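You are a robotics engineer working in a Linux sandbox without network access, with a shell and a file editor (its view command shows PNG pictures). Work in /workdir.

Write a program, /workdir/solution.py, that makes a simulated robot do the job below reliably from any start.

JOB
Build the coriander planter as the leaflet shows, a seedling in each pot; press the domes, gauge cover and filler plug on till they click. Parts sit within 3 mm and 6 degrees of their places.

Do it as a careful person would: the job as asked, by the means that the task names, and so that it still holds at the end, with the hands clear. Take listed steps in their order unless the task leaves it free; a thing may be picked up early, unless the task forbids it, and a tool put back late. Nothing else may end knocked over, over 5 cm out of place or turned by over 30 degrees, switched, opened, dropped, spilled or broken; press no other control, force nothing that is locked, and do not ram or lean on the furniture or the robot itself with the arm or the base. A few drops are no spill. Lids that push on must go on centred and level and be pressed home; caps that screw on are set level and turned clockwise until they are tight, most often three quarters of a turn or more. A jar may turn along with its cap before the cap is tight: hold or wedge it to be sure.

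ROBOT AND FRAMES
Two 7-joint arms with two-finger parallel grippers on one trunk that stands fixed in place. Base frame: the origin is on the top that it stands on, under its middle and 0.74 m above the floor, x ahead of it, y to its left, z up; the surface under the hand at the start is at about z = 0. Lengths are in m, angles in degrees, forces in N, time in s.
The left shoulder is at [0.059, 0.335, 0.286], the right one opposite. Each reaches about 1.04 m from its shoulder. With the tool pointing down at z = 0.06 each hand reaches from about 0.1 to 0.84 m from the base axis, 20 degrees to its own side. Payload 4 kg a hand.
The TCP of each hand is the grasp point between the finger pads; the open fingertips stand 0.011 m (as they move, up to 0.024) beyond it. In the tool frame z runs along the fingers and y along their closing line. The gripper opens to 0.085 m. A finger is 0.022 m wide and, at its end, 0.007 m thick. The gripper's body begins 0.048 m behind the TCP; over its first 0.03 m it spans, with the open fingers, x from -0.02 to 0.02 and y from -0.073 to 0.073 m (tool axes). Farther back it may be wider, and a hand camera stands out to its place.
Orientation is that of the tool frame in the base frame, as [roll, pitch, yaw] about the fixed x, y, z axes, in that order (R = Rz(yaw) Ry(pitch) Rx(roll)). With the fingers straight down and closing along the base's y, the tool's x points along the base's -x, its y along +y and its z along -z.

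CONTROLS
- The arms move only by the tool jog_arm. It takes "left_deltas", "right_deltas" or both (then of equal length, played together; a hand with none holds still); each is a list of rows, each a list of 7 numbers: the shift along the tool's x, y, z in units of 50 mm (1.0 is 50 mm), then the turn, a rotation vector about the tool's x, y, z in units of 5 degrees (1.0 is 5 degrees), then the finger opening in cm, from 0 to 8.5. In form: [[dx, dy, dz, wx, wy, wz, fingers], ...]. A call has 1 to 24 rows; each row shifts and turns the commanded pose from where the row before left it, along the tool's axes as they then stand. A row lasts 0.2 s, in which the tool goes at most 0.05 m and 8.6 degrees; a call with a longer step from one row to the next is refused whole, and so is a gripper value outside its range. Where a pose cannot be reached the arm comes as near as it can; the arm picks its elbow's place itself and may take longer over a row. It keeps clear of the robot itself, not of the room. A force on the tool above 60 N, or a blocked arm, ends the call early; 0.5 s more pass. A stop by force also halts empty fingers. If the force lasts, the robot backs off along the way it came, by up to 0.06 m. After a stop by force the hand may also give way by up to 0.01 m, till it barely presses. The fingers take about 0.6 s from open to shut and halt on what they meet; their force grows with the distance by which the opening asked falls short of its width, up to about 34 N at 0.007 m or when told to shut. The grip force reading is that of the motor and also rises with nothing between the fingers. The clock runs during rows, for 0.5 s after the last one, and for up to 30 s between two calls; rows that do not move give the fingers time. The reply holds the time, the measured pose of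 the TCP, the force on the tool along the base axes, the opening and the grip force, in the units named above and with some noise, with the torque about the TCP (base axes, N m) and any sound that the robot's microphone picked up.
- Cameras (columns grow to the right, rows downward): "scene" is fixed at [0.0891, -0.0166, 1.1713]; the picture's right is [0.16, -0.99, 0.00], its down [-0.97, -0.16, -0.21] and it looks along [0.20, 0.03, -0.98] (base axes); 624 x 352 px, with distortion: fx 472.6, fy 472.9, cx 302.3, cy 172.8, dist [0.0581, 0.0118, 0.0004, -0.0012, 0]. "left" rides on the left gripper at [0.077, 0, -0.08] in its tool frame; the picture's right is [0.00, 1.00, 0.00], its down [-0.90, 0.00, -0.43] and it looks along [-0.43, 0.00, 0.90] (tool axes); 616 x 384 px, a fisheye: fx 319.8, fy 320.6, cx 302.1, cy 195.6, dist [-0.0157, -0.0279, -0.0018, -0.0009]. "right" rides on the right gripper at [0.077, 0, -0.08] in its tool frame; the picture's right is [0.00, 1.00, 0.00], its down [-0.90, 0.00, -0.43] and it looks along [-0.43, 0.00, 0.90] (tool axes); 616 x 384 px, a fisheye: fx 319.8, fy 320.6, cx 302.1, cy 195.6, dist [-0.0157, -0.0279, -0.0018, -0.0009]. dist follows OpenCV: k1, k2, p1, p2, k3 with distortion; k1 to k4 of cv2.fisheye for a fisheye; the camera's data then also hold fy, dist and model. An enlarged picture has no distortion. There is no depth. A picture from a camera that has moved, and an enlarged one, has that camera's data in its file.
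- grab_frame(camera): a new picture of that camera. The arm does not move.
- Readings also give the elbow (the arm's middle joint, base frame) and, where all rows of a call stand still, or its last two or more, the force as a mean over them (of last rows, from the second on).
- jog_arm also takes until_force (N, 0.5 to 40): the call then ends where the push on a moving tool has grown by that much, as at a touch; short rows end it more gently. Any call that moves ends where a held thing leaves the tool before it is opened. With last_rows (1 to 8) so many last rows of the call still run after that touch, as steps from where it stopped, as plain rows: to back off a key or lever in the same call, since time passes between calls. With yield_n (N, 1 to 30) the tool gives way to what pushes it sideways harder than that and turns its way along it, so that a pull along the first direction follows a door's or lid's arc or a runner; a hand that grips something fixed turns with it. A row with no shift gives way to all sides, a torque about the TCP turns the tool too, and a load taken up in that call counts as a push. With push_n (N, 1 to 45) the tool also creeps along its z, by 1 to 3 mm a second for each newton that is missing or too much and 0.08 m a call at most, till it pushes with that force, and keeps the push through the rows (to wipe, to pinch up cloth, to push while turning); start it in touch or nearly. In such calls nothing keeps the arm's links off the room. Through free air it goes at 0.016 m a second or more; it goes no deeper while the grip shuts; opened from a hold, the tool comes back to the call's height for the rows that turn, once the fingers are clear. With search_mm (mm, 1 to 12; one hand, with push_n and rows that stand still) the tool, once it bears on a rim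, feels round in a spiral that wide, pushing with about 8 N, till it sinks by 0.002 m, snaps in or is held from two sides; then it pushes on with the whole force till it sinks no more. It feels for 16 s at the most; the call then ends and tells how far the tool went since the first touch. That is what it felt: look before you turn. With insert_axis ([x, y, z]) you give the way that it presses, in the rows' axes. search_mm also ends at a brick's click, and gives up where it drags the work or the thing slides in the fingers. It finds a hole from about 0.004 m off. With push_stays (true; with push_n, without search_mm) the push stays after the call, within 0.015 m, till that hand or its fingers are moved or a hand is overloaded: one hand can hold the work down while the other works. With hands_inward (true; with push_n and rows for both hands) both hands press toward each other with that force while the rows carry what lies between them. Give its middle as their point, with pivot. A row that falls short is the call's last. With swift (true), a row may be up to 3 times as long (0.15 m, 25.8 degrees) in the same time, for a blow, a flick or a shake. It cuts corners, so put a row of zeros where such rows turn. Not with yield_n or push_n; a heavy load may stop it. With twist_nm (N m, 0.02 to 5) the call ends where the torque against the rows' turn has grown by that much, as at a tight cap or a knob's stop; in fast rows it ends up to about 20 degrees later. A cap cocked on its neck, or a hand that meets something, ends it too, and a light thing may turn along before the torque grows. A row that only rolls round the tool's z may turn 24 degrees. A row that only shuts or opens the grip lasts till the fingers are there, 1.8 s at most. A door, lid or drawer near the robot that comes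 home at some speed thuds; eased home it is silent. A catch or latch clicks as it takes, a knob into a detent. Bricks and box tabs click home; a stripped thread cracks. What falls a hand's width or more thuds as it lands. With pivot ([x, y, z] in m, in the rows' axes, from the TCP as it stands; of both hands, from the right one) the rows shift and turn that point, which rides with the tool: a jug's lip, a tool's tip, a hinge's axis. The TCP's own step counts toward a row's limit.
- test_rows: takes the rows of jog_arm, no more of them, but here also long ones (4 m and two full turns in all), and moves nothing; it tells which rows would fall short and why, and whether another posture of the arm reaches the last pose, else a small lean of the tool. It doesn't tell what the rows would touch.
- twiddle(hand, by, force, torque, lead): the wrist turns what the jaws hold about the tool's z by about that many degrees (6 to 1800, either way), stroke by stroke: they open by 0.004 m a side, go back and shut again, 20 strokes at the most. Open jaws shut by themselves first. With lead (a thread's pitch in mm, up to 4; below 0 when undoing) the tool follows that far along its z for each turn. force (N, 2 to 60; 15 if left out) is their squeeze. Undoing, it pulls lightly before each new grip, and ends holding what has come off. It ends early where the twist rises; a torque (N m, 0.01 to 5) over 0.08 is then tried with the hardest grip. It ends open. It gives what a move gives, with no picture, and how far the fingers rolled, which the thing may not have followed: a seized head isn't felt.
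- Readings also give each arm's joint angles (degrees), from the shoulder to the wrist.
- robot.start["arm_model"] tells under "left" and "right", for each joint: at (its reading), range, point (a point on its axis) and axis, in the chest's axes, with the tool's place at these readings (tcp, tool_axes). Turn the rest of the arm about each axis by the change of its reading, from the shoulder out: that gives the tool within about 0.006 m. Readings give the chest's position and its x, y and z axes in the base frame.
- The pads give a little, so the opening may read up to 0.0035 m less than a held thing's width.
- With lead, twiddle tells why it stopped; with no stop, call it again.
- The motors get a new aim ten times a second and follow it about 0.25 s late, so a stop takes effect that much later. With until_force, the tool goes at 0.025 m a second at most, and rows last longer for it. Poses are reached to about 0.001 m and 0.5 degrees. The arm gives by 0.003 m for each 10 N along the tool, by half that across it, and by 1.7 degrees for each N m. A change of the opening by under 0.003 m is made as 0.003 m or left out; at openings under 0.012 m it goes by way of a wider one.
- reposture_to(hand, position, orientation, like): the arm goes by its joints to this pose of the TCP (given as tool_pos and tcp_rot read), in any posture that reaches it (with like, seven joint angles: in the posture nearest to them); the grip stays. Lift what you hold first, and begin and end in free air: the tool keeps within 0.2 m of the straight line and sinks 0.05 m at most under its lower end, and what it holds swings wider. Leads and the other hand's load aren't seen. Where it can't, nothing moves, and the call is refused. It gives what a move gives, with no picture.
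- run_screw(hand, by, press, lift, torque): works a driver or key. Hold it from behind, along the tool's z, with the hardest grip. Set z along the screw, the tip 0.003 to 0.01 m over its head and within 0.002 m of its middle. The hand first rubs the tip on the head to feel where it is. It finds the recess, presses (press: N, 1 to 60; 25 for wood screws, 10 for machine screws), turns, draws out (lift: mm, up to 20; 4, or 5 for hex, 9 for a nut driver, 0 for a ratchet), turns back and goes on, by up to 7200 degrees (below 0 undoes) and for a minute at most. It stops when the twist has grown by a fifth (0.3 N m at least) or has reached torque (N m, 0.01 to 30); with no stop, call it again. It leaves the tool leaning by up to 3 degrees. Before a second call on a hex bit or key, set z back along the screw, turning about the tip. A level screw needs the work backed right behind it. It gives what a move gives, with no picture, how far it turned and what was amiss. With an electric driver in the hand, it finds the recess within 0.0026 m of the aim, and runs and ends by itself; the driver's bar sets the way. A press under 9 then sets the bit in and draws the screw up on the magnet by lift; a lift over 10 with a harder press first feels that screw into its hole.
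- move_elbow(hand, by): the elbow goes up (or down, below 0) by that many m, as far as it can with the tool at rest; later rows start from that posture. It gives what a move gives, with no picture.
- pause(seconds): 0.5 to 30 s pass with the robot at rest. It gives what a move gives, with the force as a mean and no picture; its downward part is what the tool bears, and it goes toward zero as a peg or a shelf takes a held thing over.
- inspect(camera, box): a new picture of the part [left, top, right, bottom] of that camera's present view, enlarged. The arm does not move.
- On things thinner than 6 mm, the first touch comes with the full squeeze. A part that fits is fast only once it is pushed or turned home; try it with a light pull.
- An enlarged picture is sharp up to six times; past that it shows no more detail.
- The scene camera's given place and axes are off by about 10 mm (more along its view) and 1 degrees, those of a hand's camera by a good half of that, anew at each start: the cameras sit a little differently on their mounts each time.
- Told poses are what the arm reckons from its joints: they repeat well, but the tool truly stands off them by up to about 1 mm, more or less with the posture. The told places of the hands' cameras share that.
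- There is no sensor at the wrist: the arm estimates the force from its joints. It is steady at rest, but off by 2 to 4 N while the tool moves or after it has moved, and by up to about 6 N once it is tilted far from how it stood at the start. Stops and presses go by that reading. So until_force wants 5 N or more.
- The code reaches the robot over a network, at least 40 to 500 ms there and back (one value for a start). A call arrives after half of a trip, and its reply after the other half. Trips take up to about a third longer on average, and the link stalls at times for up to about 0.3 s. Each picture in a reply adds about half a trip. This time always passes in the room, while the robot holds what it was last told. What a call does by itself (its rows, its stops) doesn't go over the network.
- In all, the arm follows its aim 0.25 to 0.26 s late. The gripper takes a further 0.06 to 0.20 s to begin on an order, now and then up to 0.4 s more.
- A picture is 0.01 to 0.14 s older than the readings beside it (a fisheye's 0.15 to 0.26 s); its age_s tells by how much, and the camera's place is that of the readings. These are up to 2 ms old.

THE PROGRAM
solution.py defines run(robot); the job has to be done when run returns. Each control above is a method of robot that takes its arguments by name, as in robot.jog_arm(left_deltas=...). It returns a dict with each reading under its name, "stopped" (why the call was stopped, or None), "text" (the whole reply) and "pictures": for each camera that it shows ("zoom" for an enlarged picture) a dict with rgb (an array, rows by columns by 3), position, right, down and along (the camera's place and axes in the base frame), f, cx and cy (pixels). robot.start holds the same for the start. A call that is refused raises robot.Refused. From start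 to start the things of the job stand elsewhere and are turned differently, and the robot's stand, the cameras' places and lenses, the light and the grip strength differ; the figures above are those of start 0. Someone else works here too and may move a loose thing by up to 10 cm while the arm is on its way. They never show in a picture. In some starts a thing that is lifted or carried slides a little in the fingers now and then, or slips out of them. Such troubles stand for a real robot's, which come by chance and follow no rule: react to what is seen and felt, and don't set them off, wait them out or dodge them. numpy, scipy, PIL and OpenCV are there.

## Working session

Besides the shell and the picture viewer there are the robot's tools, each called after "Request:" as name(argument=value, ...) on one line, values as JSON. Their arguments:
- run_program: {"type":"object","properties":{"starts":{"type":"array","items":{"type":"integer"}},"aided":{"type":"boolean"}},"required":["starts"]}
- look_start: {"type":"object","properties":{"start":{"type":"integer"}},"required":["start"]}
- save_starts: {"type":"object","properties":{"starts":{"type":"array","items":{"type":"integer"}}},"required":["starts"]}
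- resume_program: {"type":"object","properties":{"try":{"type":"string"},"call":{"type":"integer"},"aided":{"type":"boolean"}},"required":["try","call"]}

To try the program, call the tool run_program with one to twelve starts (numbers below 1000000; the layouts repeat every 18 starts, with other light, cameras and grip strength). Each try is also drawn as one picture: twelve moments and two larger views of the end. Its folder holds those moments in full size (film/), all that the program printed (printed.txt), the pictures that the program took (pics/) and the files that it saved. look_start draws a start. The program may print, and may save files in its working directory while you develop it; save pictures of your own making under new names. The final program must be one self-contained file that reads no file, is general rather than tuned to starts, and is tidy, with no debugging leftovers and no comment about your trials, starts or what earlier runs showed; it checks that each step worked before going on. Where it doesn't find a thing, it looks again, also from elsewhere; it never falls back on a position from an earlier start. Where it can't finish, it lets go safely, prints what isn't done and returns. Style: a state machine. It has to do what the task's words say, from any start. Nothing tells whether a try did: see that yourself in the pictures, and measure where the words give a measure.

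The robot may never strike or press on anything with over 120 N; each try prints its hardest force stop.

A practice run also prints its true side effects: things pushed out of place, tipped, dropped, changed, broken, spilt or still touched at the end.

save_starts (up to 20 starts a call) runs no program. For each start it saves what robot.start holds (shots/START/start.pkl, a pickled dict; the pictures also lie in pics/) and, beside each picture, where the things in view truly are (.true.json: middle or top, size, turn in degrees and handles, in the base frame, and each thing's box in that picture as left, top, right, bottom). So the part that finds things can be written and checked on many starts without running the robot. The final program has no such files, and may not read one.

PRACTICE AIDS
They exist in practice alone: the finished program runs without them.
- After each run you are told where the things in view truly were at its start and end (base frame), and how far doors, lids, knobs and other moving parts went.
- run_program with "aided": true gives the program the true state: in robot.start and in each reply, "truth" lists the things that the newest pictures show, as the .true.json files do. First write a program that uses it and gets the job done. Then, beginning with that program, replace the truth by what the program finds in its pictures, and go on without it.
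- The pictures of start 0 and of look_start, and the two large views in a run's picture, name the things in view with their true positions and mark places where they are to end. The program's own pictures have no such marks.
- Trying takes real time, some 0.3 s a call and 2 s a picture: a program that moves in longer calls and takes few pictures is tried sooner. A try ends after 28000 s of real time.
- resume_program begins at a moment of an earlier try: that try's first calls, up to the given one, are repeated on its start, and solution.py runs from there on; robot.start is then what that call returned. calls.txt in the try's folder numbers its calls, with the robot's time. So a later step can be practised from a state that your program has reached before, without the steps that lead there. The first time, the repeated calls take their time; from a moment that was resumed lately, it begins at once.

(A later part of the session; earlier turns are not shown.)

```bash
cd /workdir && cat src/a_geom.py src/b_kin.py src/c_shapes.py src/d_kinds.py
```

```text
"""Builds the coriander planter of the leaflet with two arms and their hand cameras."""
from contextlib import suppress
from dataclasses import dataclass, replace
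from enum import Enum
from functools import lru_cache, partial

import cv2
import numpy as np
from scipy.spatial.transform import Rotation

HANDS = ("left", "right")
EX, EY, UP = np.eye(3)
MM = 0.001


class Setback(Exception):
    """A step did not go as planned."""


# ---------------------------------------------------------------- geometry

def unit(v):
    v = np.asarray(v, float)
    return v / np.maximum(np.linalg.norm(v, axis=-1, keepdims=True), 1e-12)


def turn(axis, degrees):
    """Rotation matrices about one axis, for one angle or an array of them."""
    x, y, z = axis
    k = np.array([[0, -z, y], [z, 0, -x], [-y, x, 0]])
    a = np.radians(degrees)[..., None, None]
    return np.eye(3) + np.sin(a) * k + (1 - np.cos(a)) * (k @ k)


def from_rotvec(w):
    return Rotation.from_rotvec(w).as_matrix()


def to_rotvec(R):
    return Rotation.from_matrix(R).as_rotvec()


def angle_between(a, b):
    return float(np.degrees(np.arccos(np.clip(unit(a) @ unit(b), -1, 1))))


def heading(degrees):
    a = np.radians(degrees)
    return np.stack([np.cos(a), np.sin(a), 0 * a], -1)


def heading_of(v):
    return float(np.degrees(np.arctan2(v[1], v[0])))


def righting(a, b):
    """The least rotation that takes one direction to another."""
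    return from_rotvec(unit(np.cross(a, b)) * np.radians(angle_between(a, b)))


def frame_about(axis):
    """A rotation whose third column is the axis."""
    x = unit(np.cross(EY if abs(axis[1]) < 0.9 else EX, axis))
    return np.stack([x, np.cross(axis, x), axis], 1)


def tool_down(yaw):
    """Fingers straight down; the camera, which rides on the tool's +x, looks toward the heading."""
    return turn(UP, yaw) @ np.diag([-1.0, 1.0, -1.0])


@dataclass
class Pose:
    p: np.ndarray
    R: np.ndarray

    def __matmul__(self, other):
        R = self.R @ other.R
        return Pose(self.p + self.R @ other.p, 1.5 * R - 0.5 * R @ R.T @ R)  # squared up, lest rounding errors grow

    def inverse(self):
        return Pose(-self.R.T @ self.p, self.R.T)

    def apply(self, points):
        return np.asarray(points, float) @ self.R.T + self.p

    def local(self, points):
        return (np.asarray(points, float) - self.p) @ self.R

    def shifted(self, by):
        return Pose(self.p + by, self.R)

    def nudged(self, step):
        """Moved by a shift and a rotation vector, both in its own axes."""
        return self @ Pose(np.asarray(step[:3], float), from_rotvec(step[3:6]))

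    @property
    def axis(self):
        return self.R[:, 2]


def apart(a, b):
    """The distance and the angle in degrees between two poses."""
    return np.linalg.norm(a.p - b.p), np.degrees(np.arccos(np.clip(((a.R * b.R).sum() - 1) / 2, -1, 1)))


def between(a, b, step, degrees):
    """Poses from a (left out) to b on a straight line, no farther apart than step and degrees."""
    w = to_rotvec(a.R.T @ b.R)
    n = int(max(1, np.ceil(np.linalg.norm(b.p - a.p) / step), np.ceil(np.degrees(np.linalg.norm(w)) / degrees)))
    return [Pose(a.p + (b.p - a.p) * i / n, a.R @ from_rotvec(w * i / n)) for i in range(1, n + 1)]


# ---------------------------------------------------------------- kinematics

def zyz(R):
    """Both sets of z-y-z angles of a stack of rotations, in degrees: shape (..., 2, 3)."""
    a = np.degrees(np.arctan2(R[..., 1, 2], R[..., 0, 2]))
    b = np.degrees(np.arccos(np.clip(R[..., 2, 2], -1, 1)))
    c = np.degrees(np.arctan2(R[..., 2, 1], -R[..., 2, 0]))
    return np.stack([np.stack([a, b, c], -1), np.stack([a + 180, -b, c + 180], -1)], -2)


class Chain:
    """One arm's joints, from the model that the robot tells."""

    def __init__(self, start, hand):
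        model = start["arm_model"][hand]
        chest = Pose(np.array(start["chest position"]), np.array(start["chest axes"]).T)
        self.limits = np.array(model["range"])
        self.axes = unit(np.array(model["axis"]) @ chest.R.T)
        self.points = chest.apply(model["point"])
        self.tool = chest @ Pose(np.array(model["tcp"]), Rotation.from_matrix(np.array(model["tool_axes"]).T).as_matrix())
        p, R, axes, points = self.forward(-np.array(model["at"]))
        self.tool, self.axes, self.points = Pose(p, R), axes, points
        self.signs = np.sign(axes[:, 1] + axes[:, 2])
        self.shoulder = np.array([*points[0, :2], points[1, 2]])
        self.upper, self.fore, self.hand = np.diff([points[1, 2], points[3, 2], points[5, 2], p[2]])

    def forward(self, q):
        """TCP, tool axes, joint axes and joint points for one posture or a stack of them."""
        q = np.asarray(q, float)
        R = np.broadcast_to(np.eye(3), q.shape[:-1] + (3, 3))
        t = np.zeros(q.shape[:-1] + (3,))
        axes, points = [], []
        for i, (axis, point) in enumerate(zip(self.axes, self.points)):
            axes.append(R @ axis)
            points.append(R @ point + t)
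            R = R @ turn(axis, q[..., i])
            t = points[-1] - R @ point
        return R @ self.tool.p + t, R @ self.tool.R, np.stack(axes, -2), np.stack(points, -2)

    def pose(self, q):
        return Pose(*self.forward(q)[:2])

    def margin(self, q):
        """Degrees left to the nearest joint limit or to a straight elbow; the elbow's bend is foreseen well and may come closer."""
        left = np.minimum(q - self.limits[:, 0], self.limits[:, 1] - q) * (1, 1, 1, 3, 1, 1, 1)
        return np.minimum(left.min(-1), q[..., 3] - 10)

    def is_bent(self, q):
        """Whether shoulder and wrist are bent enough for the robot to find the posture again from the tool's pose."""
        return (np.abs(q[..., 1]) > 9) & (np.abs(q[..., 5]) > 15)

    def settle(self, q, p, R, rounds=3):
        """The nearest postures that reach the poses, as the arm itself would take them, and how far they miss."""
        q = np.array(q, float)
        for _ in range(rounds):
            at, axes_at, axes, points = self.forward(q)
            D = R @ np.swapaxes(axes_at, -1, -2)
            w = 0.5 * np.stack([D[..., 2, 1] - D[..., 1, 2], D[..., 0, 2] - D[..., 2, 0], D[..., 1, 0] - D[..., 0, 1]], -1)
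            miss = np.concatenate([p - at, w], -1)
            J = np.concatenate([np.cross(axes, at[..., None, :] - points), axes], -1)
            step = J @ np.linalg.solve(np.swapaxes(J, -1, -2) @ J + 1e-5 * np.eye(6), miss[..., None])
            q += np.clip(np.degrees(step[..., 0]), -25, 25)
        return q, np.linalg.norm(miss * [1, 1, 1, 0.2, 0.2, 0.2], axis=-1)

    def follow(self, q, poses):
        """Postures along a line of poses from one posture or a stack, and whether each follows it smoothly."""
        q = np.array(q, float)
        path, good = [], np.ones(q.shape[:-1], bool)
        for pose in poses:
            new, miss = self.settle(q, pose.p, pose.R)
            good &= (miss < 0.001) & (np.abs(new - q).max(-1) < 22)
            path.append(new)
            q = new
        return np.stack(path, -2), good

    def postures(self, p, R, swivels=np.arange(-90, 91, 15.0)):
        """Rough postures for a stack of poses, shape (poses, choices, 7); NaN where out of reach."""
        line = p - self.hand * R[..., 2] - self.shoulder
        d = np.linalg.norm(line, axis=-1)[:, None, None]
        n = unit(line)[:, None]
        along = (self.upper ** 2 - self.fore ** 2 + d ** 2) / (2 * d)
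        off = np.sqrt(np.maximum(self.upper ** 2 - along ** 2, 1e-9))
        up = unit(UP - n * n[..., 2:] + 1e-6)
        s = np.radians(swivels)[:, None]
        upper = unit(along * n + off * (np.cos(s) * up + np.sin(s) * np.cross(n, up)))
        fore = unit(line[:, None] - self.upper * upper)
        hinge = unit(np.cross(upper, fore))
        q = np.zeros((len(p), len(swivels), 2, 2, 7))
        q[..., :3] = zyz(np.stack([np.cross(hinge, upper), hinge, upper], -1))[:, :, :, None]
        q[..., 3] = np.degrees(np.arccos(np.clip((upper * fore).sum(-1), -1, 1)))[:, :, None, None]
        q[..., 4:] = zyz(np.stack([np.cross(hinge, fore), hinge, fore], -2) @ (R @ self.tool.R.T)[:, None])[:, :, None]
        q = (q * self.signs + 180) % 360 - 180
        q[np.abs(along[:, 0, 0]) >= self.upper] = np.nan
        return q.reshape(len(p), -1, 7)



# ---------------------------------------------------------------- solids

@dataclass
class Solid:
    """A box (radius 0) or a cylinder about its z (no half sizes in x and y)."""
    pose: Pose
    half: np.ndarray
    radius: float = 0.0

    def moved(self, pose):
        return Solid(pose @ self.pose, self.half, self.radius)

    def grown(self, by):
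        return Solid(self.pose, self.half + by * (UP if self.radius else np.ones(3)), self.radius and self.radius + by)

    def distance(self, points):
        q = np.abs(self.pose.local(points)) - self.half
        across = np.hypot(*np.maximum(q[:, :2], 0).T) + np.minimum(q[:, :2].max(1), 0) - self.radius
        return np.hypot(np.maximum(across, 0), np.maximum(q[:, 2], 0)) + np.minimum(np.maximum(across, q[:, 2]), 0)

    def hides(self, points, eye):
        """Which of the points it hides from the eye."""
        a = self.pose.local(points)
        d = self.pose.local(eye) - a + 1e-12
        bound = np.sign(d) * (self.half + self.radius * (EX + EY))
        enter, leave = ((-bound - a) / d).max(1), ((bound - a) / d).min(1)
        if self.radius:
            dd, ad, aa = ((u[:, :2] * v[:, :2]).sum(1) for u, v in ((d, d), (a, d), (a, a)))
            root = np.sqrt(np.maximum(ad ** 2 - dd * (aa - self.radius ** 2), 0))
            enter, leave = np.maximum(enter, (-ad - root) / dd), np.minimum(leave, (-ad + root) / dd)
        return np.minimum(leave, 1) > np.maximum(enter, 0)


def box(x, y, z):
    """A box from its three spans in mm."""
    spans = np.array([x, y, z]) * MM
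    return Solid(Pose(spans.mean(1), np.eye(3)), np.abs(np.diff(spans)[:, 0]) / 2)


def rod(a, b, radius):
    a, b = np.asarray(a, float), np.asarray(b, float)
    return Solid(Pose((a + b) / 2, frame_about(unit(b - a))), UP * np.linalg.norm(b - a) / 2, radius)


def peg(x, y, z, radius):
    """An upright cylinder, in mm."""
    return rod(np.array([x, y, z[0]]) * MM, np.array([x, y, z[1]]) * MM, radius * MM)


def clearance(solids, balls, limit=0.05):
    """Least room between the solids and each stack of balls (x, y, z, radius), up to the limit."""
    flat = balls.reshape(-1, 4)
    centres, radii = np.ascontiguousarray(flat[:, :3]), flat[:, 3]
    squares, room = (centres ** 2).sum(1), np.full(len(flat), limit)
    for solid in solids:
        p, reach = solid.pose.p, np.linalg.norm(solid.half) + solid.radius + limit
        near = np.flatnonzero(squares - 2 * (centres @ p) + p @ p < (reach + radii) ** 2)
        if len(near):
            room[near] = np.minimum(room[near], solid.distance(centres[near]) - radii[near])
    return room.reshape(balls.shape[:-1]).min(-1)


def hidden(solids, points, eye):
    return np.any([np.zeros(len(points), bool)] + [solid.hides(points, eye) for solid in solids], 0)


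def carried(balls, p, R):
    """Balls given in a frame, for one pose of that frame or a stack."""
    centres = balls[:, :3] @ np.swapaxes(R, -1, -2) + p[..., None, :]
    return np.concatenate([centres, np.broadcast_to(balls[:, 3:], centres.shape[:-1] + (1,))], -1)


def filled(solid, most=0.02):
    """Balls that fill a solid; flat ones are filled with balls no farther apart than the given spacing."""
    size = solid.half + solid.radius * (EX + EY)
    r = size.min()
    if solid.radius > r:
        centres = [(solid.radius - r) * heading(a) for a in range(0, 360, 30)]
    else:
        counts = np.ceil(2 * (size - r) / max(1.5 * r, most)).astype(int) + 1
        centres = np.stack(np.meshgrid(*[np.linspace(r - s, s - r, n) for s, n in zip(size, counts)]), -1).reshape(-1, 3)
    return np.c_[solid.pose.apply(centres), np.full(len(centres), r)]


# ---------------------------------------------------------------- the hand

def fingertip(gap):
    """How far the fingertips stand beyond the TCP."""
    return np.sqrt(0.0575 ** 2 - (gap / 2 - 0.0055) ** 2) - 0.033


def finger_solids(gap):
    g, tip = gap / MM / 2, fingertip(gap) / MM
    low = (58 + g / 7, -61 - g * g / 75)
    links = [((g + 3.75, tip - 3.75), (g + 3.75, tip - 34), 3.75, 11), ((g + 8, tip - 13), (g + 8, tip - 40), 6, 11),
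             ((g + 7, tip - 44), (g + 25.5, tip - 48.5), 6.5, 14), ((g + 25.5, tip - 48.5), low, 6.5, 14),
             ((13, -75), (g + 7, tip - 44), 6.5, 19.5), (low, (31, -81), 7, 14)]
    solids = []
    for side in (1, -1):
        for a, b, thick, wide in links:
            a, b = (np.array([0, side * y, z]) * MM for y, z in (a, b))
            along = unit(b - a)
            half = np.array([wide * MM, thick * MM, np.linalg.norm(b - a) / 2 + thick * MM])
            solids.append(Solid(Pose((a + b) / 2, np.stack([EX, np.cross(along, EX), along], 1)), half))
    return solids + [box((-20, 20), (-24, 24), (-78, -48))]


PALM = np.array([(0, -20, -88, 24), (0, 20, -88, 24), (-16, 0, -88, 22), (16, 0, -88, 22), (0, 0, -118, 42), (0, 0, -150, 42),
                 (0, 0, -185, 42), (-38, 0, -94, 22), (-38, 0, -110, 22), (81, 0, -98, 24), (55, 0, -115, 20),
                 (56, -24, -151, 27), (56, 0, -151, 27), (56, 24, -151, 27)]) * MM


@lru_cache(maxsize=None)
def hand_balls(gap):
    corners = [(x, side * (gap / 2 + y), fingertip(gap), 0) for x in (-0.011, 0.011) for y in (0, 0.0075) for side in (1, -1)]
    return np.vstack([filled(solid, 0.008 if solid.half[1] < 0.005 else 0.016) for solid in finger_solids(gap)] + [corners, PALM])


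# ---------------------------------------------------------------- the things of the job

def circle(x, y, z, radius, count=72):
    """Points of a level circle, from mm."""
    return (np.array([x, y, z]) + radius * heading(np.arange(count) * 360 / count)) * MM


def corners(solid):
    return solid.pose.apply(np.stack(np.meshgrid(*[(-h, h) for h in solid.half]), -1).reshape(-1, 3))


@dataclass
class Piece:
    """A convex piece whose outline shows in pictures; or an opening, of which one side or both show."""
    points: np.ndarray
    colour: str = ""
    opening: bool = False
    side: int = 0


@dataclass(eq=False)
class Kind:
    """A shape in its own frame: the origin is the middle of its foot and z is its axis."""
    name: str
    pieces: list
    solids: list
    opaque: list
    skin: np.ndarray = None
    faint: bool = False

    def __post_init__(self):
        self.round = self.skin is not None
        self.height = max(piece.points[:, 2].max() for piece in self.pieces)
        self.balls = np.vstack([filled(solid) for solid in self.solids])

    def squeezed(self, ratio):
        """The shape as it looks in a grip that narrows it along its y."""
        pieces = [replace(piece, points=piece.points * (1, ratio, 1)) for piece in self.pieces]
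        return replace(self, pieces=pieces, opaque=[replace(solid, radius=solid.radius * ratio) for solid in self.opaque])


def bore(x, y, heights, radius, colour):
    """The two halves of an opening through a plate: one is bounded by its upper rim, the other by its lower one."""
    return [Piece(circle(x, y, z, radius), colour, True, side) for z, side in zip(heights, (-1, 1))]


def lathed(name, profiles, openings=(), clear=(), extra=(), faint=False):
    """A round part, from the (height, radius) profile in mm of each of its coloured pieces."""
    pieces = [Piece(np.vstack([circle(0, 0, h, r) for h, r in profile]), colour) for colour, profile in profiles]
    pieces += openings
    solids = [peg(0, 0, (profile[0][0], profile[-1][0]), max(r for _, r in profile)) for _, profile in profiles]
    opaque = [peg(0, 0, (h0 + 0.3, h1 - 0.3), min(r0, r1) - 0.3) for i, (_, profile) in enumerate(profiles) if i not in clear
              for (h0, r0), (h1, r1) in zip(profile, profile[1:])]
    skin = [circle(0, 0, h, r, 24) for _, profile in profiles for a, b in zip(profile, profile[1:])
            for h, r in np.linspace(a, b, int(b[0] - a[0]) // 6 + 2)]
    return Kind(name, pieces, solids + list(extra), opaque + [solid.grown(-0.004) for solid in extra], np.vstack(skin), faint)


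WICK = lathed("wick", [("orange", [(0, 5), (1, 6), (35, 6), (36, 5)])])
FLOAT = lathed("float", [("white", [(0, 6), (2, 7.5), (75, 7.5)]), ("red", [(75, 7.5), (107, 7.5), (110, 5.5)])])
PLUG = lathed("filler plug", [("green", [(0, 9), (1, 9.7), (10, 9.7)]), ("green", [(10, 14.7), (21.4, 14.7), (24.3, 12.8)])])
COVER = lathed("gauge cover", [("milky", [(0, 15), (46, 14.6)]), ("blue", [(46, 14.5), (49, 14.5), (52, 12.4)])], clear=[0])
POT = lathed("pot", [("black", [(0, 17.9), (36, 21.8)]), ("black", [(36, 28), (39.2, 28)]),
                     ("black", [(39.2, 23.35), (49.5, 23.35), (51, 22.3)])], [Piece(circle(0, 0, 51, 20.3), opening=True)])
SEEDLING = lathed("seedling", [("brown", [(0, 12), (3, 13.5), (45, 17.7), (56.5, 17.3)])], [Piece(circle(0, 0, 56.5, 17.3), opening=True)],
                  extra=[peg(0, 0, (66, 95), 19)])
DOME_RING, DOME_WALL = [(0, 28.2), (4, 28.2)], [(4, 26.8), (65, 25.9), (72, 24.7), (75.2, 16.5)]
DOME = lathed("dome", [("white", DOME_RING), ("milky", DOME_WALL)], bore(0, 0, (0, 4), 24.6, "white"), clear=[0, 1], faint=True)
NEAR_DOME = lathed("dome", [("milky", DOME_RING), ("milky", DOME_WALL)], [Piece(circle(0, 0, 4, 24.6), opening=True)], clear=[0, 1])

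# The angle of a lying part's axis from the vertical, and the height of its middle.
LYING = {WICK: (90, 6 * MM), FLOAT: (90, 7.5 * MM), PLUG: (90, 14.5 * MM), COVER: (90, 14.3 * MM),
         POT: (77, 23 * MM), SEEDLING: (84, 15.7 * MM), DOME: (90.5, 26 * MM)}
FLAT_TOPPED = (POT, DOME, COVER, PLUG)
GRIPPED = {POT: POT.squeezed(0.93), SEEDLING: SEEDLING.squeezed(0.95), DOME: NEAR_DOME.squeezed(0.95)}
STATIONS = (-126, -60, 6, 72)
GAUGE, FILLER = (136, 24), (136, -24)


def make_deck():
    plate, handle, collar = box((-170, 170), (-55, 55), (8, 12)), box((-40, 40), (40, 50), (12, 32)), peg(*GAUGE, (12, 22), 11.5)
    pieces = [Piece(corners(box((-170, 170), (-55, 55), (10.4, 12))), "white"), Piece(corners(handle.grown(-0.0006)), "white")]
    for x, y, r in [(u, 0, 22.65) for u in STATIONS] + [(*FILLER, 10.2)]:
        pieces += bore(x, y, (10.4, 12), r, "white")
    pieces.append(Piece(circle(*GAUGE, 21.8, 8.75), opening=True))
    return Kind("deck", pieces, [plate, handle, collar, box((-164, 164), (-49, 49), (0, 8))], [handle.grown(-0.001)])


def make_tank():
    def rim(x, y, z):
        return np.vstack([circle(i * (x - 6), j * (y - 6), z, 6, 24) for i in (1, -1) for j in (1, -1)])

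    walls = [box((-170, 170), (50 * s, 55 * s), (0, 70)) for s in (1, -1)] + [box((165 * s, 170 * s), (-55, 55), (0, 70)) for s in (1, -1)]
    pieces = [Piece(np.vstack([rim(169.3, 54.3, 0), rim(169.7, 54.7, 66.7)]), "teal")]
    pieces += [Piece(circle(u, 0, 17, r), "white", opening) for u in STATIONS for r, opening in ((7.4, True), (10, False))]
    solids = walls + [box((-165, 165), (-50, 50), (0, 6))] + [peg(u, 0, (6, 17), 10) for u in STATIONS]
    return Kind("tank", pieces, solids, [wall.grown(-0.0015).moved(Pose(-0.0035 * UP, np.eye(3))) for wall in walls])


DECK, TANK = make_deck(), make_tank()
SLAB = box((-170, 170), (-420, 420), (0, 12))
BOARD = Kind("board", [Piece(corners(SLAB), "grey")], [SLAB], [])
LEAN = Pose(np.zeros(3), turn(EY, 30))
LEAFLET = Kind("leaflet", [Piece(corners(box((0, 1), (-210, 210), (0, 300)).moved(LEAN)), "white")],
               [box((-5, 20), (-216, 216), (0, 312)).moved(LEAN), box((-5, 185), (-216, 216), (0, 3))], [])


@dataclass(eq=False)
class Thing:
    """A kind at a pose, how well the pictures bore it out, and whether it hangs part way in a seat."""
    kind: Kind
    pose: Pose
    belief: float = 0.0
    perched: bool = False

    @property
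    def middle(self):
        return self.pose.apply(UP * self.kind.height / 2)

    def solids(self):
        return [solid.moved(self.pose) for solid in self.kind.solids]

    def points(self):
        return self.pose.apply(np.vstack([piece.points[::3] for piece in self.kind.pieces]))


# ---------------------------------------------------------------- the leaflet

@dataclass(eq=False)
class Seat:
    """A part's place on its host, and heights above that place (mm).

    free: the part can move sideways; entry: the fit begins; jam: a part that stops higher is caught on something;
    aim: it is lowered to here, so that it lands if this is below zero and is dropped the rest of the way if not."""
    kind: Kind
    host: "Seat" = None
    place: tuple = (0, 0, 0)
    free: float = 0
    entry: float = 0
    jam: float = 4
    aim: float = -5
    clicks: bool = False
    part: Thing = None

    def pose(self, above=0):
        return self.host.part.pose @ Pose((np.array(self.place) + above * UP) * MM, np.eye(3))


def leaflet_seats():
    """The seats in the order of the leaflet's steps."""
    tank = Seat(TANK)
    wicks = [Seat(WICK, tank, (u, 0, 6), 11, 11) for u in STATIONS]
    deck = Seat(DECK, tank, (0, 0, 62), 8, 8, 2.2)
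    fittings = [Seat(FLOAT, deck, (*GAUGE, -56), 78, 78), Seat(PLUG, deck, (*FILLER, 2), 10, 10, 8.5, clicks=True),
                Seat(COVER, deck, (*GAUGE, 12), 42, 10, 6, clicks=True)]
    pots = [Seat(POT, deck, (u, 0, -24), 36, 36) for u in STATIONS]
    seedlings = [Seat(SEEDLING, pot, (0, 0, 4), 47, 47, 8, 3.5) for pot in pots]
    domes = [Seat(DOME, pot, (0, 0, 40), 59, 11.2, 3.7, clicks=True) for pot in pots]
    return [tank, *wicks, deck, *fittings, *pots, *seedlings, *domes]


# ---------------------------------------------------------------- the workplace

TABLE = box((-2000, 2000), (-2000, 2000), (-100, 0))
POST = [peg(0, 0, (0, 80), 46), box((-117, 68), (-32, 32), (70, 112)), rod((-0.015, 0, 0.11), (-0.165, 0.01, 0.72), 0.025)]
UNSEEN = [box((0, 2000), (-2000, 2000), (0, 130)), box((620, 2000), (-2000, 2000), (0, 280)),
          box((680, 2000), (-2000, 2000), (0, 2000)), box((-2000, 2000), (-2000, -585), (0, 2000))]

# These stand in the board's frame.
WALLS = [box((370, 2000), (-2000, 2000), (0, 2000)), box((-2000, 2000), (-2000, -600), (0, 2000))]
HOLDERS = [peg(x, -325, (12, 24), 10.5) for x in (-125, -44, 38, 119)] + [peg(-90, -385, (12, 32), 12.5)]
TABLE_TOP = (-0.4, -0.59), (0.36, 0.58)


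class Scene:
    """What is known to be on the table."""

    def __init__(self):
        self.board = self.leaflet = None
        self.seats, self.loose, self.mirages = leaflet_seats(), [], []

    def fitted(self):
        return [seat.part for seat in self.seats if seat.part]

    def carrier(self):
        """The part of the planter that takes the next ones: the tank, and later the deck."""
        return [part for part in self.fitted() if not part.kind.round][-1]

    def wanted(self, kind):
        return sum(seat.kind is kind and seat.part is None for seat in self.seats)

    def move_planter(self, by):
        for part in self.fitted():
            part.pose = by @ part.pose

    def table_top(self):
        return [self.board.pose.apply((*corner, 0))[:2] for corner in TABLE_TOP]

    def is_over_planter(self, point):
        return (np.abs(self.carrier().pose.local(point)[:2]) < (0.17, 0.055)).all()

    def on_board(self, solids):
        return [solid.moved(self.board.pose) for solid in solids]

    def walls(self):
        return self.on_board(WALLS) if self.board else UNSEEN

    def floor(self):
        return [TABLE] + self.on_board([SLAB]) if self.board else []

    def standing(self, without=(), holders=True):
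        """The solids of all that stands on the table."""
        if self.board is None:
            return POST + self.walls()
        things = [thing for thing in [self.leaflet] + self.fitted() + self.loose if thing not in without]
        return POST + self.walls() + self.on_board(HOLDERS * holders) + [solid for thing in things for solid in thing.solids()]

    def solids(self, without=()):
        return self.floor() + self.standing(without)

    def ground(self, points, inset=0.0):
        """The height of what a part would rest on at each of the points, with the edges of all steps set in by so much."""
        z = np.zeros(points.shape[:-1])
        for thing in [self.board] + self.fitted() + self.loose:
            if not thing.kind.round:
                local = thing.pose.local(points)
                inside = (np.abs(local[..., :2]) < thing.kind.pieces[0].points.max(0)[:2] - inset).all(-1)
                z[inside] = thing.pose.p[2] + (0.006 if thing.kind is TANK else 0.012)
        return z
```

```bash
cd /workdir && cat src/f_arm.py
```

```text
# ---------------------------------------------------------------- moving an arm

OPEN = 0.085
JOINT_MARGIN = 10
# The room to keep round the hand, and how far the elbow may stray from its foreseen place: on an easy way, and on a tight one.
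EASY, TIGHT = (0.025, 0.035), (0.009, 0.0)
GIVE = 0.0003
PAD = 0.011
LINK, ELBOW = 0.055, 0.085
LONGEST_LEG = (70, 40, 70, 60, 90, 55, 150)
# How a part may have moved in the fingers, by itself or when pushed: across and along them (mm), and round their closing line (degrees).
SLIDES = [(x, z, 0) for x in (0, 2.5, -2.5) for z in (0, 4, 7, 10, 14)] + [(x, 6, pitch) for x in (0, 5, -5) for pitch in (0, 10, -10)]
SHOVES = [(0, -z, pitch) for z in range(0, 26, 4) for pitch in (0, 6, -6, 12, -12)]


def swing(a, b, way=0):
    """Poses on a straight line from a to b that turn about the vertical the short way, or else the long way."""
    D = b.R @ a.R.T
    twist = np.degrees(np.arctan2(D[1, 0] - D[0, 1], D[0, 0] + D[1, 1]))
    twist -= 360 * np.sign(twist) * way
    w = to_rotvec(a.R.T @ turn(UP, -twist) @ b.R)
    n = int(max(1, np.ceil(np.linalg.norm(b.p - a.p) / 0.045), np.ceil(np.hypot(twist, np.degrees(np.linalg.norm(w))) / 7.5)))
    return [Pose(a.p + (b.p - a.p) * t, turn(UP, twist * t) @ a.R @ from_rotvec(w * t)) for t in np.arange(1, n + 1) / n]


def raised(pose, height):
    return pose.shifted(UP * max(0.0, height - pose.p[2]))


def backed_off(tool, by):
    return tool.shifted(-by * tool.axis)


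def stacked(poses):
    return np.array([pose.p for pose in poses]), np.array([pose.R for pose in poses])


@dataclass
class Route:
    """A way through free air: tool poses to jog along, then postures to go through, then poses again."""
    leave: list
    postures: list
    arrive: list


class Arm:
    def __init__(self, robot, hand, scene):
        self.robot, self.hand, self.scene = robot, hand, scene
        self.chain = Chain(robot.start, hand)
        self.side = np.sign(self.chain.shoulder[1])
        self.other = None
        self.load = self.hold = None
        self.opening, self.clicked, self.shunned = OPEN, False, []
        self.read(robot.start)
        self.lens = robot.start["pictures"][hand]
        self.mount = self.pose.inverse() @ camera_pose(self.lens)
        self.correction = np.zeros(6)
        foot = self.chain.shoulder * (1, 1, 0)
        self.column = [rod(foot, foot + 0.22 * UP, 0.047), rod(foot + 0.2 * UP, foot + 0.34 * UP, 0.066)]
        self.guard = [solid.grown(by) for solid, by in zip(self.column, (0.0125, 0.005))]

    def read(self, reply):
        self.reply = reply
        self.q = np.array(reply[self.hand + "_joint angles"])
        self.pose = Pose(np.array(reply[self.hand + "_tool_pos"]),
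                         Rotation.from_euler("xyz", reply[self.hand + "_tcp_rot"], degrees=True).as_matrix())
        self.gap = reply[self.hand + "_finger_gap"]
        self.force = np.array(reply[self.hand + "_contact_force"])
        self.clicked |= any(word in str(reply.get("heard")) for word in ("snap", "click"))

    # What the arm takes up.

    def link_balls(self, q, stray=0.0):
        points = self.chain.forward(q)[3]
        t = np.linspace(0, 1, 8)[:, None]
        line = [points[..., i, None, :] * (1 - t) + points[..., j, None, :] * t for i, j in ((1, 3), (3, 5), (5, 6))]
        centres = np.concatenate([line[0][..., 2:, :], line[1], line[2][..., 1:5, :]], -2)
        from_elbow = np.abs(np.arange(centres.shape[-2]) - 5)
        radii = np.where(from_elbow, LINK, ELBOW) + stray * np.maximum(1 - from_elbow / 7, 0)
        return np.concatenate([centres, np.broadcast_to(radii[:, None], centres.shape[:-1] + (1,))], -1)

    def tool_balls(self, opening=None):
        balls = hand_balls(self.gap if opening is None or self.load else opening)
        return np.vstack([balls, carried(self.load.kind.balls, self.load.pose.p, self.load.pose.R)]) if self.load else balls

    def links(self):
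        points = self.chain.forward(self.q)[3]
        return self.column + [rod(points[i], points[j], LINK).grown(0.002) for i, j in ((1, 3), (3, 5), (5, 6))]

    def body(self):
        return self.links() + [solid.moved(self.pose) for solid in (peg(0, 0, (-150, 25), 75), peg(60, 0, (-180, -70), 50))]

    def obstacles(self):
        return self.scene.solids() + self.other.body() + self.other.guard

    def rooms(self, q, balls, solids, stray):
        """Least room over all of the postures: round the hand, round the links, and round the links if the elbow strays."""
        hand = clearance(solids + self.guard, carried(balls, *self.chain.forward(q)[:2]))
        return np.array([hand.min()] + [clearance(solids, self.link_balls(q, by)).min() for by in (0, stray)])

    def wall_room(self, q):
        return clearance(self.scene.walls(), self.link_balls(q), 0.15).min()

    # Planning.

    def effort(self, p, R):
        """How awkward each of the poses is to take from the present posture; infinite where out of reach."""
        q = self.chain.postures(p, R, np.arange(-60, 61, 20.0))
        margin, travel = self.chain.margin(q), np.abs(q - self.q)
        elbow = self.chain.forward(np.nan_to_num(q))[3][..., 3, :]
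        room = clearance(self.scene.walls(), np.insert(elbow, 3, ELBOW, -1)[..., None, :], 0.07)
        cost = (travel.max(-1) + travel.sum(-1) / 4) / 200 + np.maximum(30 - margin, 0) / 15 + np.maximum(0.55 - elbow[..., 2], 0) * 5
        cost += np.maximum(20 - np.abs(q[..., 5]), 0) / 20 + (0.07 - room) * 15
        return np.where((margin > JOINT_MARGIN - 3) & (room > 0), cost, np.inf).min(-1)

    def reaches_down(self, points):
        """Whether the hand can work at each of the points with its fingers straight down."""
        points = np.reshape(points, (-1, 3))
        R = np.broadcast_to(tool_down(180), (len(points), 3, 3))
        return np.all([self.chain.margin(self.chain.postures(points + UP * up, R, np.zeros(1))).max(-1) > JOINT_MARGIN + 1
                       for up in (0, 0.03, 0.1)], 0)

    def traces(self, q, poses):
        """The postures along the poses, or None where the arm would come near a limit or drop its elbow."""
        path, good = self.chain.follow(q, poses)
        least = min(JOINT_MARGIN, self.chain.margin(q) - 0.5)
        fine = good and self.chain.margin(path).min() > least and self.chain.margin(path[-1]) > JOINT_MARGIN
        return path if fine else None

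    def can_go_on(self, q, stops, solids, stray=0.0):
        """Whether the arm can follow straight lines through the stops with its links clear."""
        poses = [pose for a, b in zip(stops, stops[1:]) for pose in between(a, b, 0.03, 6)]
        path = self.traces(q, poses or stops)
        return path is not None and clearance(solids, self.link_balls(path, stray)).min() > 0.012

    def elbow_droop(self, q):
        """How far the elbow is swivelled from its highest place, in degrees."""
        shoulder, elbow, wrist = self.chain.forward(q)[3][[1, 3, 5]]
        line = unit(wrist - shoulder)
        return angle_between(np.cross(line, elbow - shoulder), np.cross(line, UP))

    def route(self, stops, opening, by_joints, room, stray):
        """A clear way to the first of the stops, from where the others can be reached; None if there is none."""
        solids, balls, goal = self.obstacles(), self.tool_balls(opening), stops[0]
        end = clearance(solids + self.guard, carried(balls, goal.p, goal.R))
        needed = np.minimum((min(room, end - 0.002), room, TIGHT[0]), self.rooms(self.q, balls, solids, stray) - 0.002)

        def will_do(path):
            return (self.rooms(path, balls, solids, stray) > needed).all() and self.can_go_on(path[-1], stops, solids, stray)

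        return (self.joint_route if by_joints else self.jog_route)(goal, will_do)

    def jog_route(self, goal, will_do):
        for height, detour in ((0, False), (0.16, False), (0.23, False), (0.32, False), (0.32, True)):
            a, b = raised(self.pose, height), raised(goal, height)
            for way in (0, 1):
                across = swing(a, b, way)
                if detour:
                    half = across[len(across) // 2]
                    via = Pose(np.array([0.38, np.clip(half.p[1], -0.3, 0.3), height]), half.R)
                    across = swing(a, via) + swing(via, b)
                poses = (swing(self.pose, a) if a.p[2] > self.pose.p[2] else []) + across + (swing(b, goal) if b.p[2] > goal.p[2] else [])
                path = self.traces(self.q, poses)
                if path is not None and self.elbow_droop(path[-1]) < 40 and will_do(path):
                    return Route(poses, [], [])
        return None

    def joint_route(self, goal, will_do):
        for lift, height in ((0.25, 0.25), (0.36, 0.36), (0.16, 0.16), (0, 0.25), (0.25, 0)):
            leave, top = swing(self.pose, raised(self.pose, lift)), raised(goal, height)
            out, smooth = self.chain.follow(self.q, leave)
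            if not smooth or self.chain.margin(out).min() < min(JOINT_MARGIN / 2, self.chain.margin(self.q) - 0.5):
                continue
            q = self.chain.postures(top.p[None], top.R[None])[0]
            q, miss = self.chain.settle(q[self.chain.margin(q) > JOINT_MARGIN], top.p, top.R, 6)
            q = q[miss < 0.001]
            cost = np.abs(q - out[-1]).max(-1) / 4 - np.minimum(self.chain.margin(q), 30) - 25 * self.chain.is_bent(q)
            cost += [self.elbow_droop(one) - 200 * self.wall_room(one) for one in q]
            for end in q[np.argsort(cost)[:6]]:
                arrive = swing(top, goal)
                down = self.traces(end, arrive)
                line = np.linspace(out[-1], end, int(np.abs(end - out[-1]).max() / 5) + 2)
                if down is not None and will_do(np.vstack([out, line, down])):
                    return Route(leave, self.legs(line), arrive)
        return None

    def legs(self, line):
        """Bent postures that cut a line of postures into short legs, on which the tool keeps near a straight line."""
        p, cuts = self.chain.forward(line)[0], [0]

        def is_short(i, j):
            bulge = np.linalg.norm(p[i:j + 1] - np.linspace(p[i], p[j], j + 1 - i), axis=1).max()
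            return bulge < 0.15 and p[i:j + 1, 2].min() > min(p[i, 2], p[j, 2]) - 0.02 and (np.abs(line[j] - line[i]) < LONGEST_LEG).all()

        while cuts[-1] < len(line) - 1:
            ends = [j for j in range(cuts[-1] + 1, len(line)) if self.chain.is_bent(line[j]) or j == len(line) - 1]
            cuts.append(max((j for j in ends if is_short(cuts[-1], j)), default=ends[0]))
        return list(line[cuts[1:]])

    def misgivings(self, tool):
        """A cost for going again where the arm has already failed."""
        return sum(2 for other in self.shunned if np.abs(tool.p - other.p).max() < 0.03 and apart(tool, other)[1] < 28)

    def costs(self, options, opening, solids):
        """What each of the (cost, stops, tag) options costs in all; infinite where it is out of reach or among the solids."""
        stops = list(zip(*[stops for _, stops, _ in options]))
        costs = np.array([cost + self.misgivings(stops[0]) for cost, stops, _ in options], float)
        costs[clearance(solids + self.guard, carried(self.tool_balls(opening), *stacked(stops[0]))) < 0.003] = np.inf
        for poses in stops:
            costs[clearance(solids, carried(np.array([[0, 0, -self.chain.hand, LINK]]), *stacked(poses))) < 0.011] = np.inf
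        return costs + np.max([self.effort(*stacked(poses)) for poses in stops], 0)

    def first_reachable(self, options, opening=None, tries=10):
        """The cheapest option to which there is a route, as (route, stops, tag); or None."""
        if not options:
            return None
        costs = self.costs(options, opening, self.obstacles())
        order = [i for i in np.argsort(costs) if np.isfinite(costs[i])]
        order = order[:tries // 2] + order[tries // 2::max(1, len(order) // tries)][:tries]
        ways = [(costs[i] + 1.5 * by_joints + 6 * (rooms is TIGHT), i, by_joints, rooms)
                for i in order for by_joints in (False, True) for rooms in (EASY, TIGHT)]
        for _, i, by_joints, rooms in sorted(ways):
            route = self.route(options[i][1], opening, by_joints, *rooms)
            if route:
                return (route, *options[i][1:])
        return None

    # Moving.

    def rows(self, poses):
        rows, at = [], self.pose
        for pose in poses:
            step = at.inverse() @ pose
            rows.append([*map(float, step.p / 0.05), *map(float, np.degrees(to_rotvec(step.R)) / 5), round(self.opening * 100, 3)])
            at = pose
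        return rows

    def play(self, rows, **options):
        """Plays the rows; True if they ran to their end."""
        self.read(self.robot.jog_arm(**{self.hand + "_deltas": rows}, **options))
        self.check_load()
        return not self.reply["stopped"]

    def check_load(self):
        if self.load and self.gap < 0.6 * self.hold.width:
            self.load = None
            raise Setback(f"the {self.hand} hand lost its part")

    def room_ahead(self, poses):
        return self.wall_room(self.chain.follow(self.q, poses)[0])

    def keep_off_walls(self, poses):
        """Lifts an elbow that would come near a wall along the poses, and goes no farther if that is not enough."""
        highest = self.chain.postures(*stacked([self.pose]), np.zeros(1))[0, 0]
        if self.room_ahead(poses) < 0.025 and self.wall_room(highest) > self.wall_room(self.q) + 0.01:
            self.read(self.robot.move_elbow(hand=self.hand, by=0.04))
        if self.room_ahead(poses) < min(-0.002, self.wall_room(self.q) - 0.002):
            raise Setback(f"the {self.hand} arm comes too near a wall")

    def jog(self, poses, **options):
        """Goes along the poses; near a wall by a few at a time, as the arm picks its elbow's place itself. True if it came through."""
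        rows = self.rows(poses)
        while rows:
            count = 24 if options or self.room_ahead(poses[:24]) > 0.1 else 5
            self.keep_off_walls(poses[:count])
            if not self.play(rows[:count], **options):
                return False
            rows, poses = rows[count:], poses[count:]
        return True

    def still(self, count, **options):
        return self.play([[0, 0, 0, 0, 0, 0, round(self.opening * 100, 3)]] * count, **options)

    def follow(self, poses):
        """Jogs along the poses, and makes up for a small miss at their end."""
        if not poses:
            return
        if self.jog(poses + poses[-1:]) and not self.is_at(poses[-1]) and np.linalg.norm(self.force) < 8:
            self.jog(between(self.pose, poses[-1], 0.01, 4))
        if self.reply["stopped"] or not self.is_at(poses[-1]):
            raise Setback(f"the {self.hand} arm stopped on its way ({self.reply['stopped'] or 'it fell short'})")

    def is_at(self, pose):
        distance, angle = apart(pose, self.pose)
        return distance < 0.005 and angle < 2.3

    def line(self, goal, step=0.03):
        self.follow(between(self.pose, goal, step, 7))

    def withdraw(self, by):
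        """Shifts the hand as far as it will go of the given way."""
        with suppress(Setback):
            self.jog(between(self.pose, self.pose.shifted(by), 0.015, 5))

    def feel(self, goal, step, force):
        """Moves to the goal, unless it meets something first; True if it did not."""
        return self.jog(between(self.pose, goal, step, 3), until_force=force)

    def push(self, force, count, **options):
        """Pushes along the fingers for so many rows and eases off again."""
        self.still(count, push_n=force, **options)
        for _ in range(3):
            if -self.force @ self.pose.axis > 5:
                self.jog([self.pose.shifted(GIVE * (self.force @ self.pose.axis + 2) * self.pose.axis)])

    def fingers(self, opening):
        self.opening = opening
        self.still(2)

    def would_reach(self, goal):
        """Whether the robot itself finds the straight line to the goal in reach."""
        rows = self.rows(between(self.pose, goal, 0.02, 7))
        return "fall short" not in self.robot.test_rows(**{self.hand + "_deltas": rows})["text"]

    def travel(self, route, opening=None):
        if opening is not None and not self.load:
            self.opening = opening
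        self.follow(route.leave)
        for q in route.postures:
            self.take_posture(q)
        self.follow(route.arrive)

    def take_posture(self, q, halvings=3):
        """Goes by the joints to a posture; in shorter legs where the robot will not do it in one."""
        pose = self.chain.pose(q)
        angles = Rotation.from_matrix(pose.R).as_euler("xyz", degrees=True)
        try:
            self.read(self.robot.reposture_to(hand=self.hand, position=pose.p.tolist(), orientation=angles.tolist(), like=q.tolist()))
        except self.robot.Refused:
            if not halvings:
                raise Setback(f"the {self.hand} arm refused a change of posture")
            between_them = self.q + np.outer((0.5, 0.4, 0.6, 0.3, 0.7, 0.2, 0.8), q - self.q)
            for part_way in (between_them[self.chain.is_bent(between_them).argmax()], q):
                self.take_posture(part_way, halvings - 1)
        self.check_load()
        if self.reply["stopped"] or np.abs(self.q - q).max() > 15:
            raise Setback(f"the {self.hand} arm took another posture than planned")

    def go_to_any(self, options, opening=None):
        """Travels to the best of the options, if need be by way of freer air, and returns its stops and tag."""
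        best = self.first_reachable(options, opening)
        if best is None:
            out = self.first_reachable(self.ways_out(), opening)
            if out:
                self.travel(out[0], opening)
            best = self.first_reachable(options, opening, 30)
        if best is None:
            raise Setback(f"the {self.hand} arm finds no clear way")
        route, stops, tag = best
        self.shunned.append(stops[0])
        self.travel(route, opening)
        self.shunned.pop()
        return stops, tag

    def ways_out(self):
        """Options that bring the hand some way toward the air over the table's middle."""
        middle, upright = np.array([0.35, 0.15 * self.side, 0.35]), righting(self.pose.axis, -UP) @ self.pose.R
        spots = [self.pose.p + 0.09 * heading(towards) + up * UP for towards in range(0, 360, 45) for up in (0.02, 0.09)]
        return [(10 * np.linalg.norm(p - middle) + cost, [Pose(p, R)], None) for p in spots for cost, R in enumerate((upright, self.pose.R))]

    def parking(self):
        out = turn(UP, 25 if self.side > 0 else -10)
        spot = self.chain.shoulder * (1, 1, 0) + out @ (0.5, 0, 0.74)
        return [(0, [Pose(spot, out @ turn(EY, -60) @ tool_down(yaw))], None) for yaw in range(60, 301, 30)]

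    def park(self):
        """Lifts the hand out of the other arm's way."""
        if not any(self.is_at(stops[0]) for _, stops, _ in self.parking()):
            self.go_to_any(self.parking())

    # Holding a part.

    def take(self, part, hold):
        """Notes the part as held: a round one with its y along the fingers' closing line, a wick with either end as its top."""
        if part.kind is WICK and part.pose.axis @ hold.tool.axis > 0:
            part = upended(part)
        pose, self.clicked = hold.tool.inverse() @ hold.twist @ part.pose, False
        self.hold, self.load = hold, Thing(part.kind, Pose(pose.p, frame_about(pose.axis)) if part.kind.round else pose)

    def held(self):
        return Thing(self.load.kind, self.pose @ self.load.pose)

    def tool_for(self, goal):
        """The tool pose, nearest to the present one, that puts the held part at the goal."""
        held = self.held().pose
        return Pose(goal.p, righting(held.axis, goal.axis) @ held.R if self.load.kind.round else goal.R) @ self.load.pose.inverse()

    def measure_load(self, view, solids=(), slips=SLIDES):
        """Finds where the part sits in the fingers."""
        kind = self.load.kind
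        pads = self.pose @ Pose(UP * (fingertip(self.gap) - PAD), np.eye(3))
        guess, fits = Guess(self.held(), pads, (3, 0.7, 2, 0.7, 4, 0.7)), []
        for x, z, pitch in slips:
            slipped = Thing(GRIPPED.get(kind, kind), guess.moved([x * MM, 0, z * MM, 0, np.radians(pitch), 0]))
            fits += refine([replace(guess, thing=slipped)], [view], (2.5, 1.5, 1, 0.8), solids)
            share, amount = support(fits[-1], [view], solids)
            fits[-1].belief = share * min(1.0, amount / 0.3)
            if fits[0].belief > SURE:
                break
        fit = max(fits, key=lambda fit: fit.belief - min(0.14, np.dot(apart(fit.pose, guess.thing.pose), (25, 0.015))))
        if fit.belief > 0.3:
            self.load = Thing(kind, self.pose.inverse() @ fit.pose, fit.belief)

    def let_go(self, retreat):
        self.load = None
        self.fingers(min(OPEN, max(self.gap, self.hold.width - 0.002) + 0.011))
        self.line(backed_off(self.pose, retreat), 0.015)

    # Looking.

    def camera(self):
        return (self.pose @ self.mount).nudged(self.correction)

    def look_at(self, target, distance, leans=(0, 15, 30), without=(), unlike=()):
        """Takes a picture from where the target lies open, leaning as little as it can, and from another side than the given views."""
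        options, solids = [], self.scene.standing(without) + self.other.body() + self.column
        around = target + 0.04 * heading(np.arange(0, 360, 45)) + 0.02 * UP
        for lean, towards in [(lean, towards) for lean in leans for towards in range(0, 360, 60 if lean else 360)]:
            back = turn(UP, towards) @ turn(EY, lean) @ UP
            R, eye = frame_about(-back), target + distance * back
            cost = lean / 25 + 3 * hidden(solids, around, eye).mean()
            cost += sum(max(0, 28 - angle_between(back, view.camera.p - target)) / 5 for view in unlike)
            tools = [Pose(eye, R @ turn(UP, roll)) @ self.mount.inverse() for roll in range(0, 360, 20)]
            options += [(cost + max(0, angle_between(tool.axis, -UP) - 30) / 30, [tool], None) for tool in tools]
        self.go_to_any(options, OPEN)
        view = self.snap()
        view.blockers += self.held().solids() if self.load else []
        return view

    def snap(self, points=None):
        """An enlarged picture round the points, or of the whole middle of the view."""
        height, width = self.lens["rgb"].shape[:2]
        centre, half = np.array([width, height]) / 2, height / 2
        if points is not None:
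            q = self.camera().local(points)
            off = np.arctan2(np.hypot(q[:, 0], q[:, 1]), q[:, 2])[:, None]
            uv = unit(q[:, :2]) * off * self.lens["f"] + (self.lens["cx"], self.lens["cy"])
            half = np.clip(np.ptp(uv, axis=0).max() / 2 + 12, 52, half)
            centre = np.clip((uv.min(0) + uv.max(0)) / 2, half, (width - half, height - half))
        reply = self.robot.inspect(camera=self.hand, box=[int(v) for v in (*(centre - half), *(centre + half))])
        blockers = [solid.moved(self.pose).grown(0.002) for solid in finger_solids(self.gap)]
        return View(reply["pictures"]["zoom"], self, blockers + [solid.grown(0.008) for solid in self.links()[:3] + self.other.body()])
```

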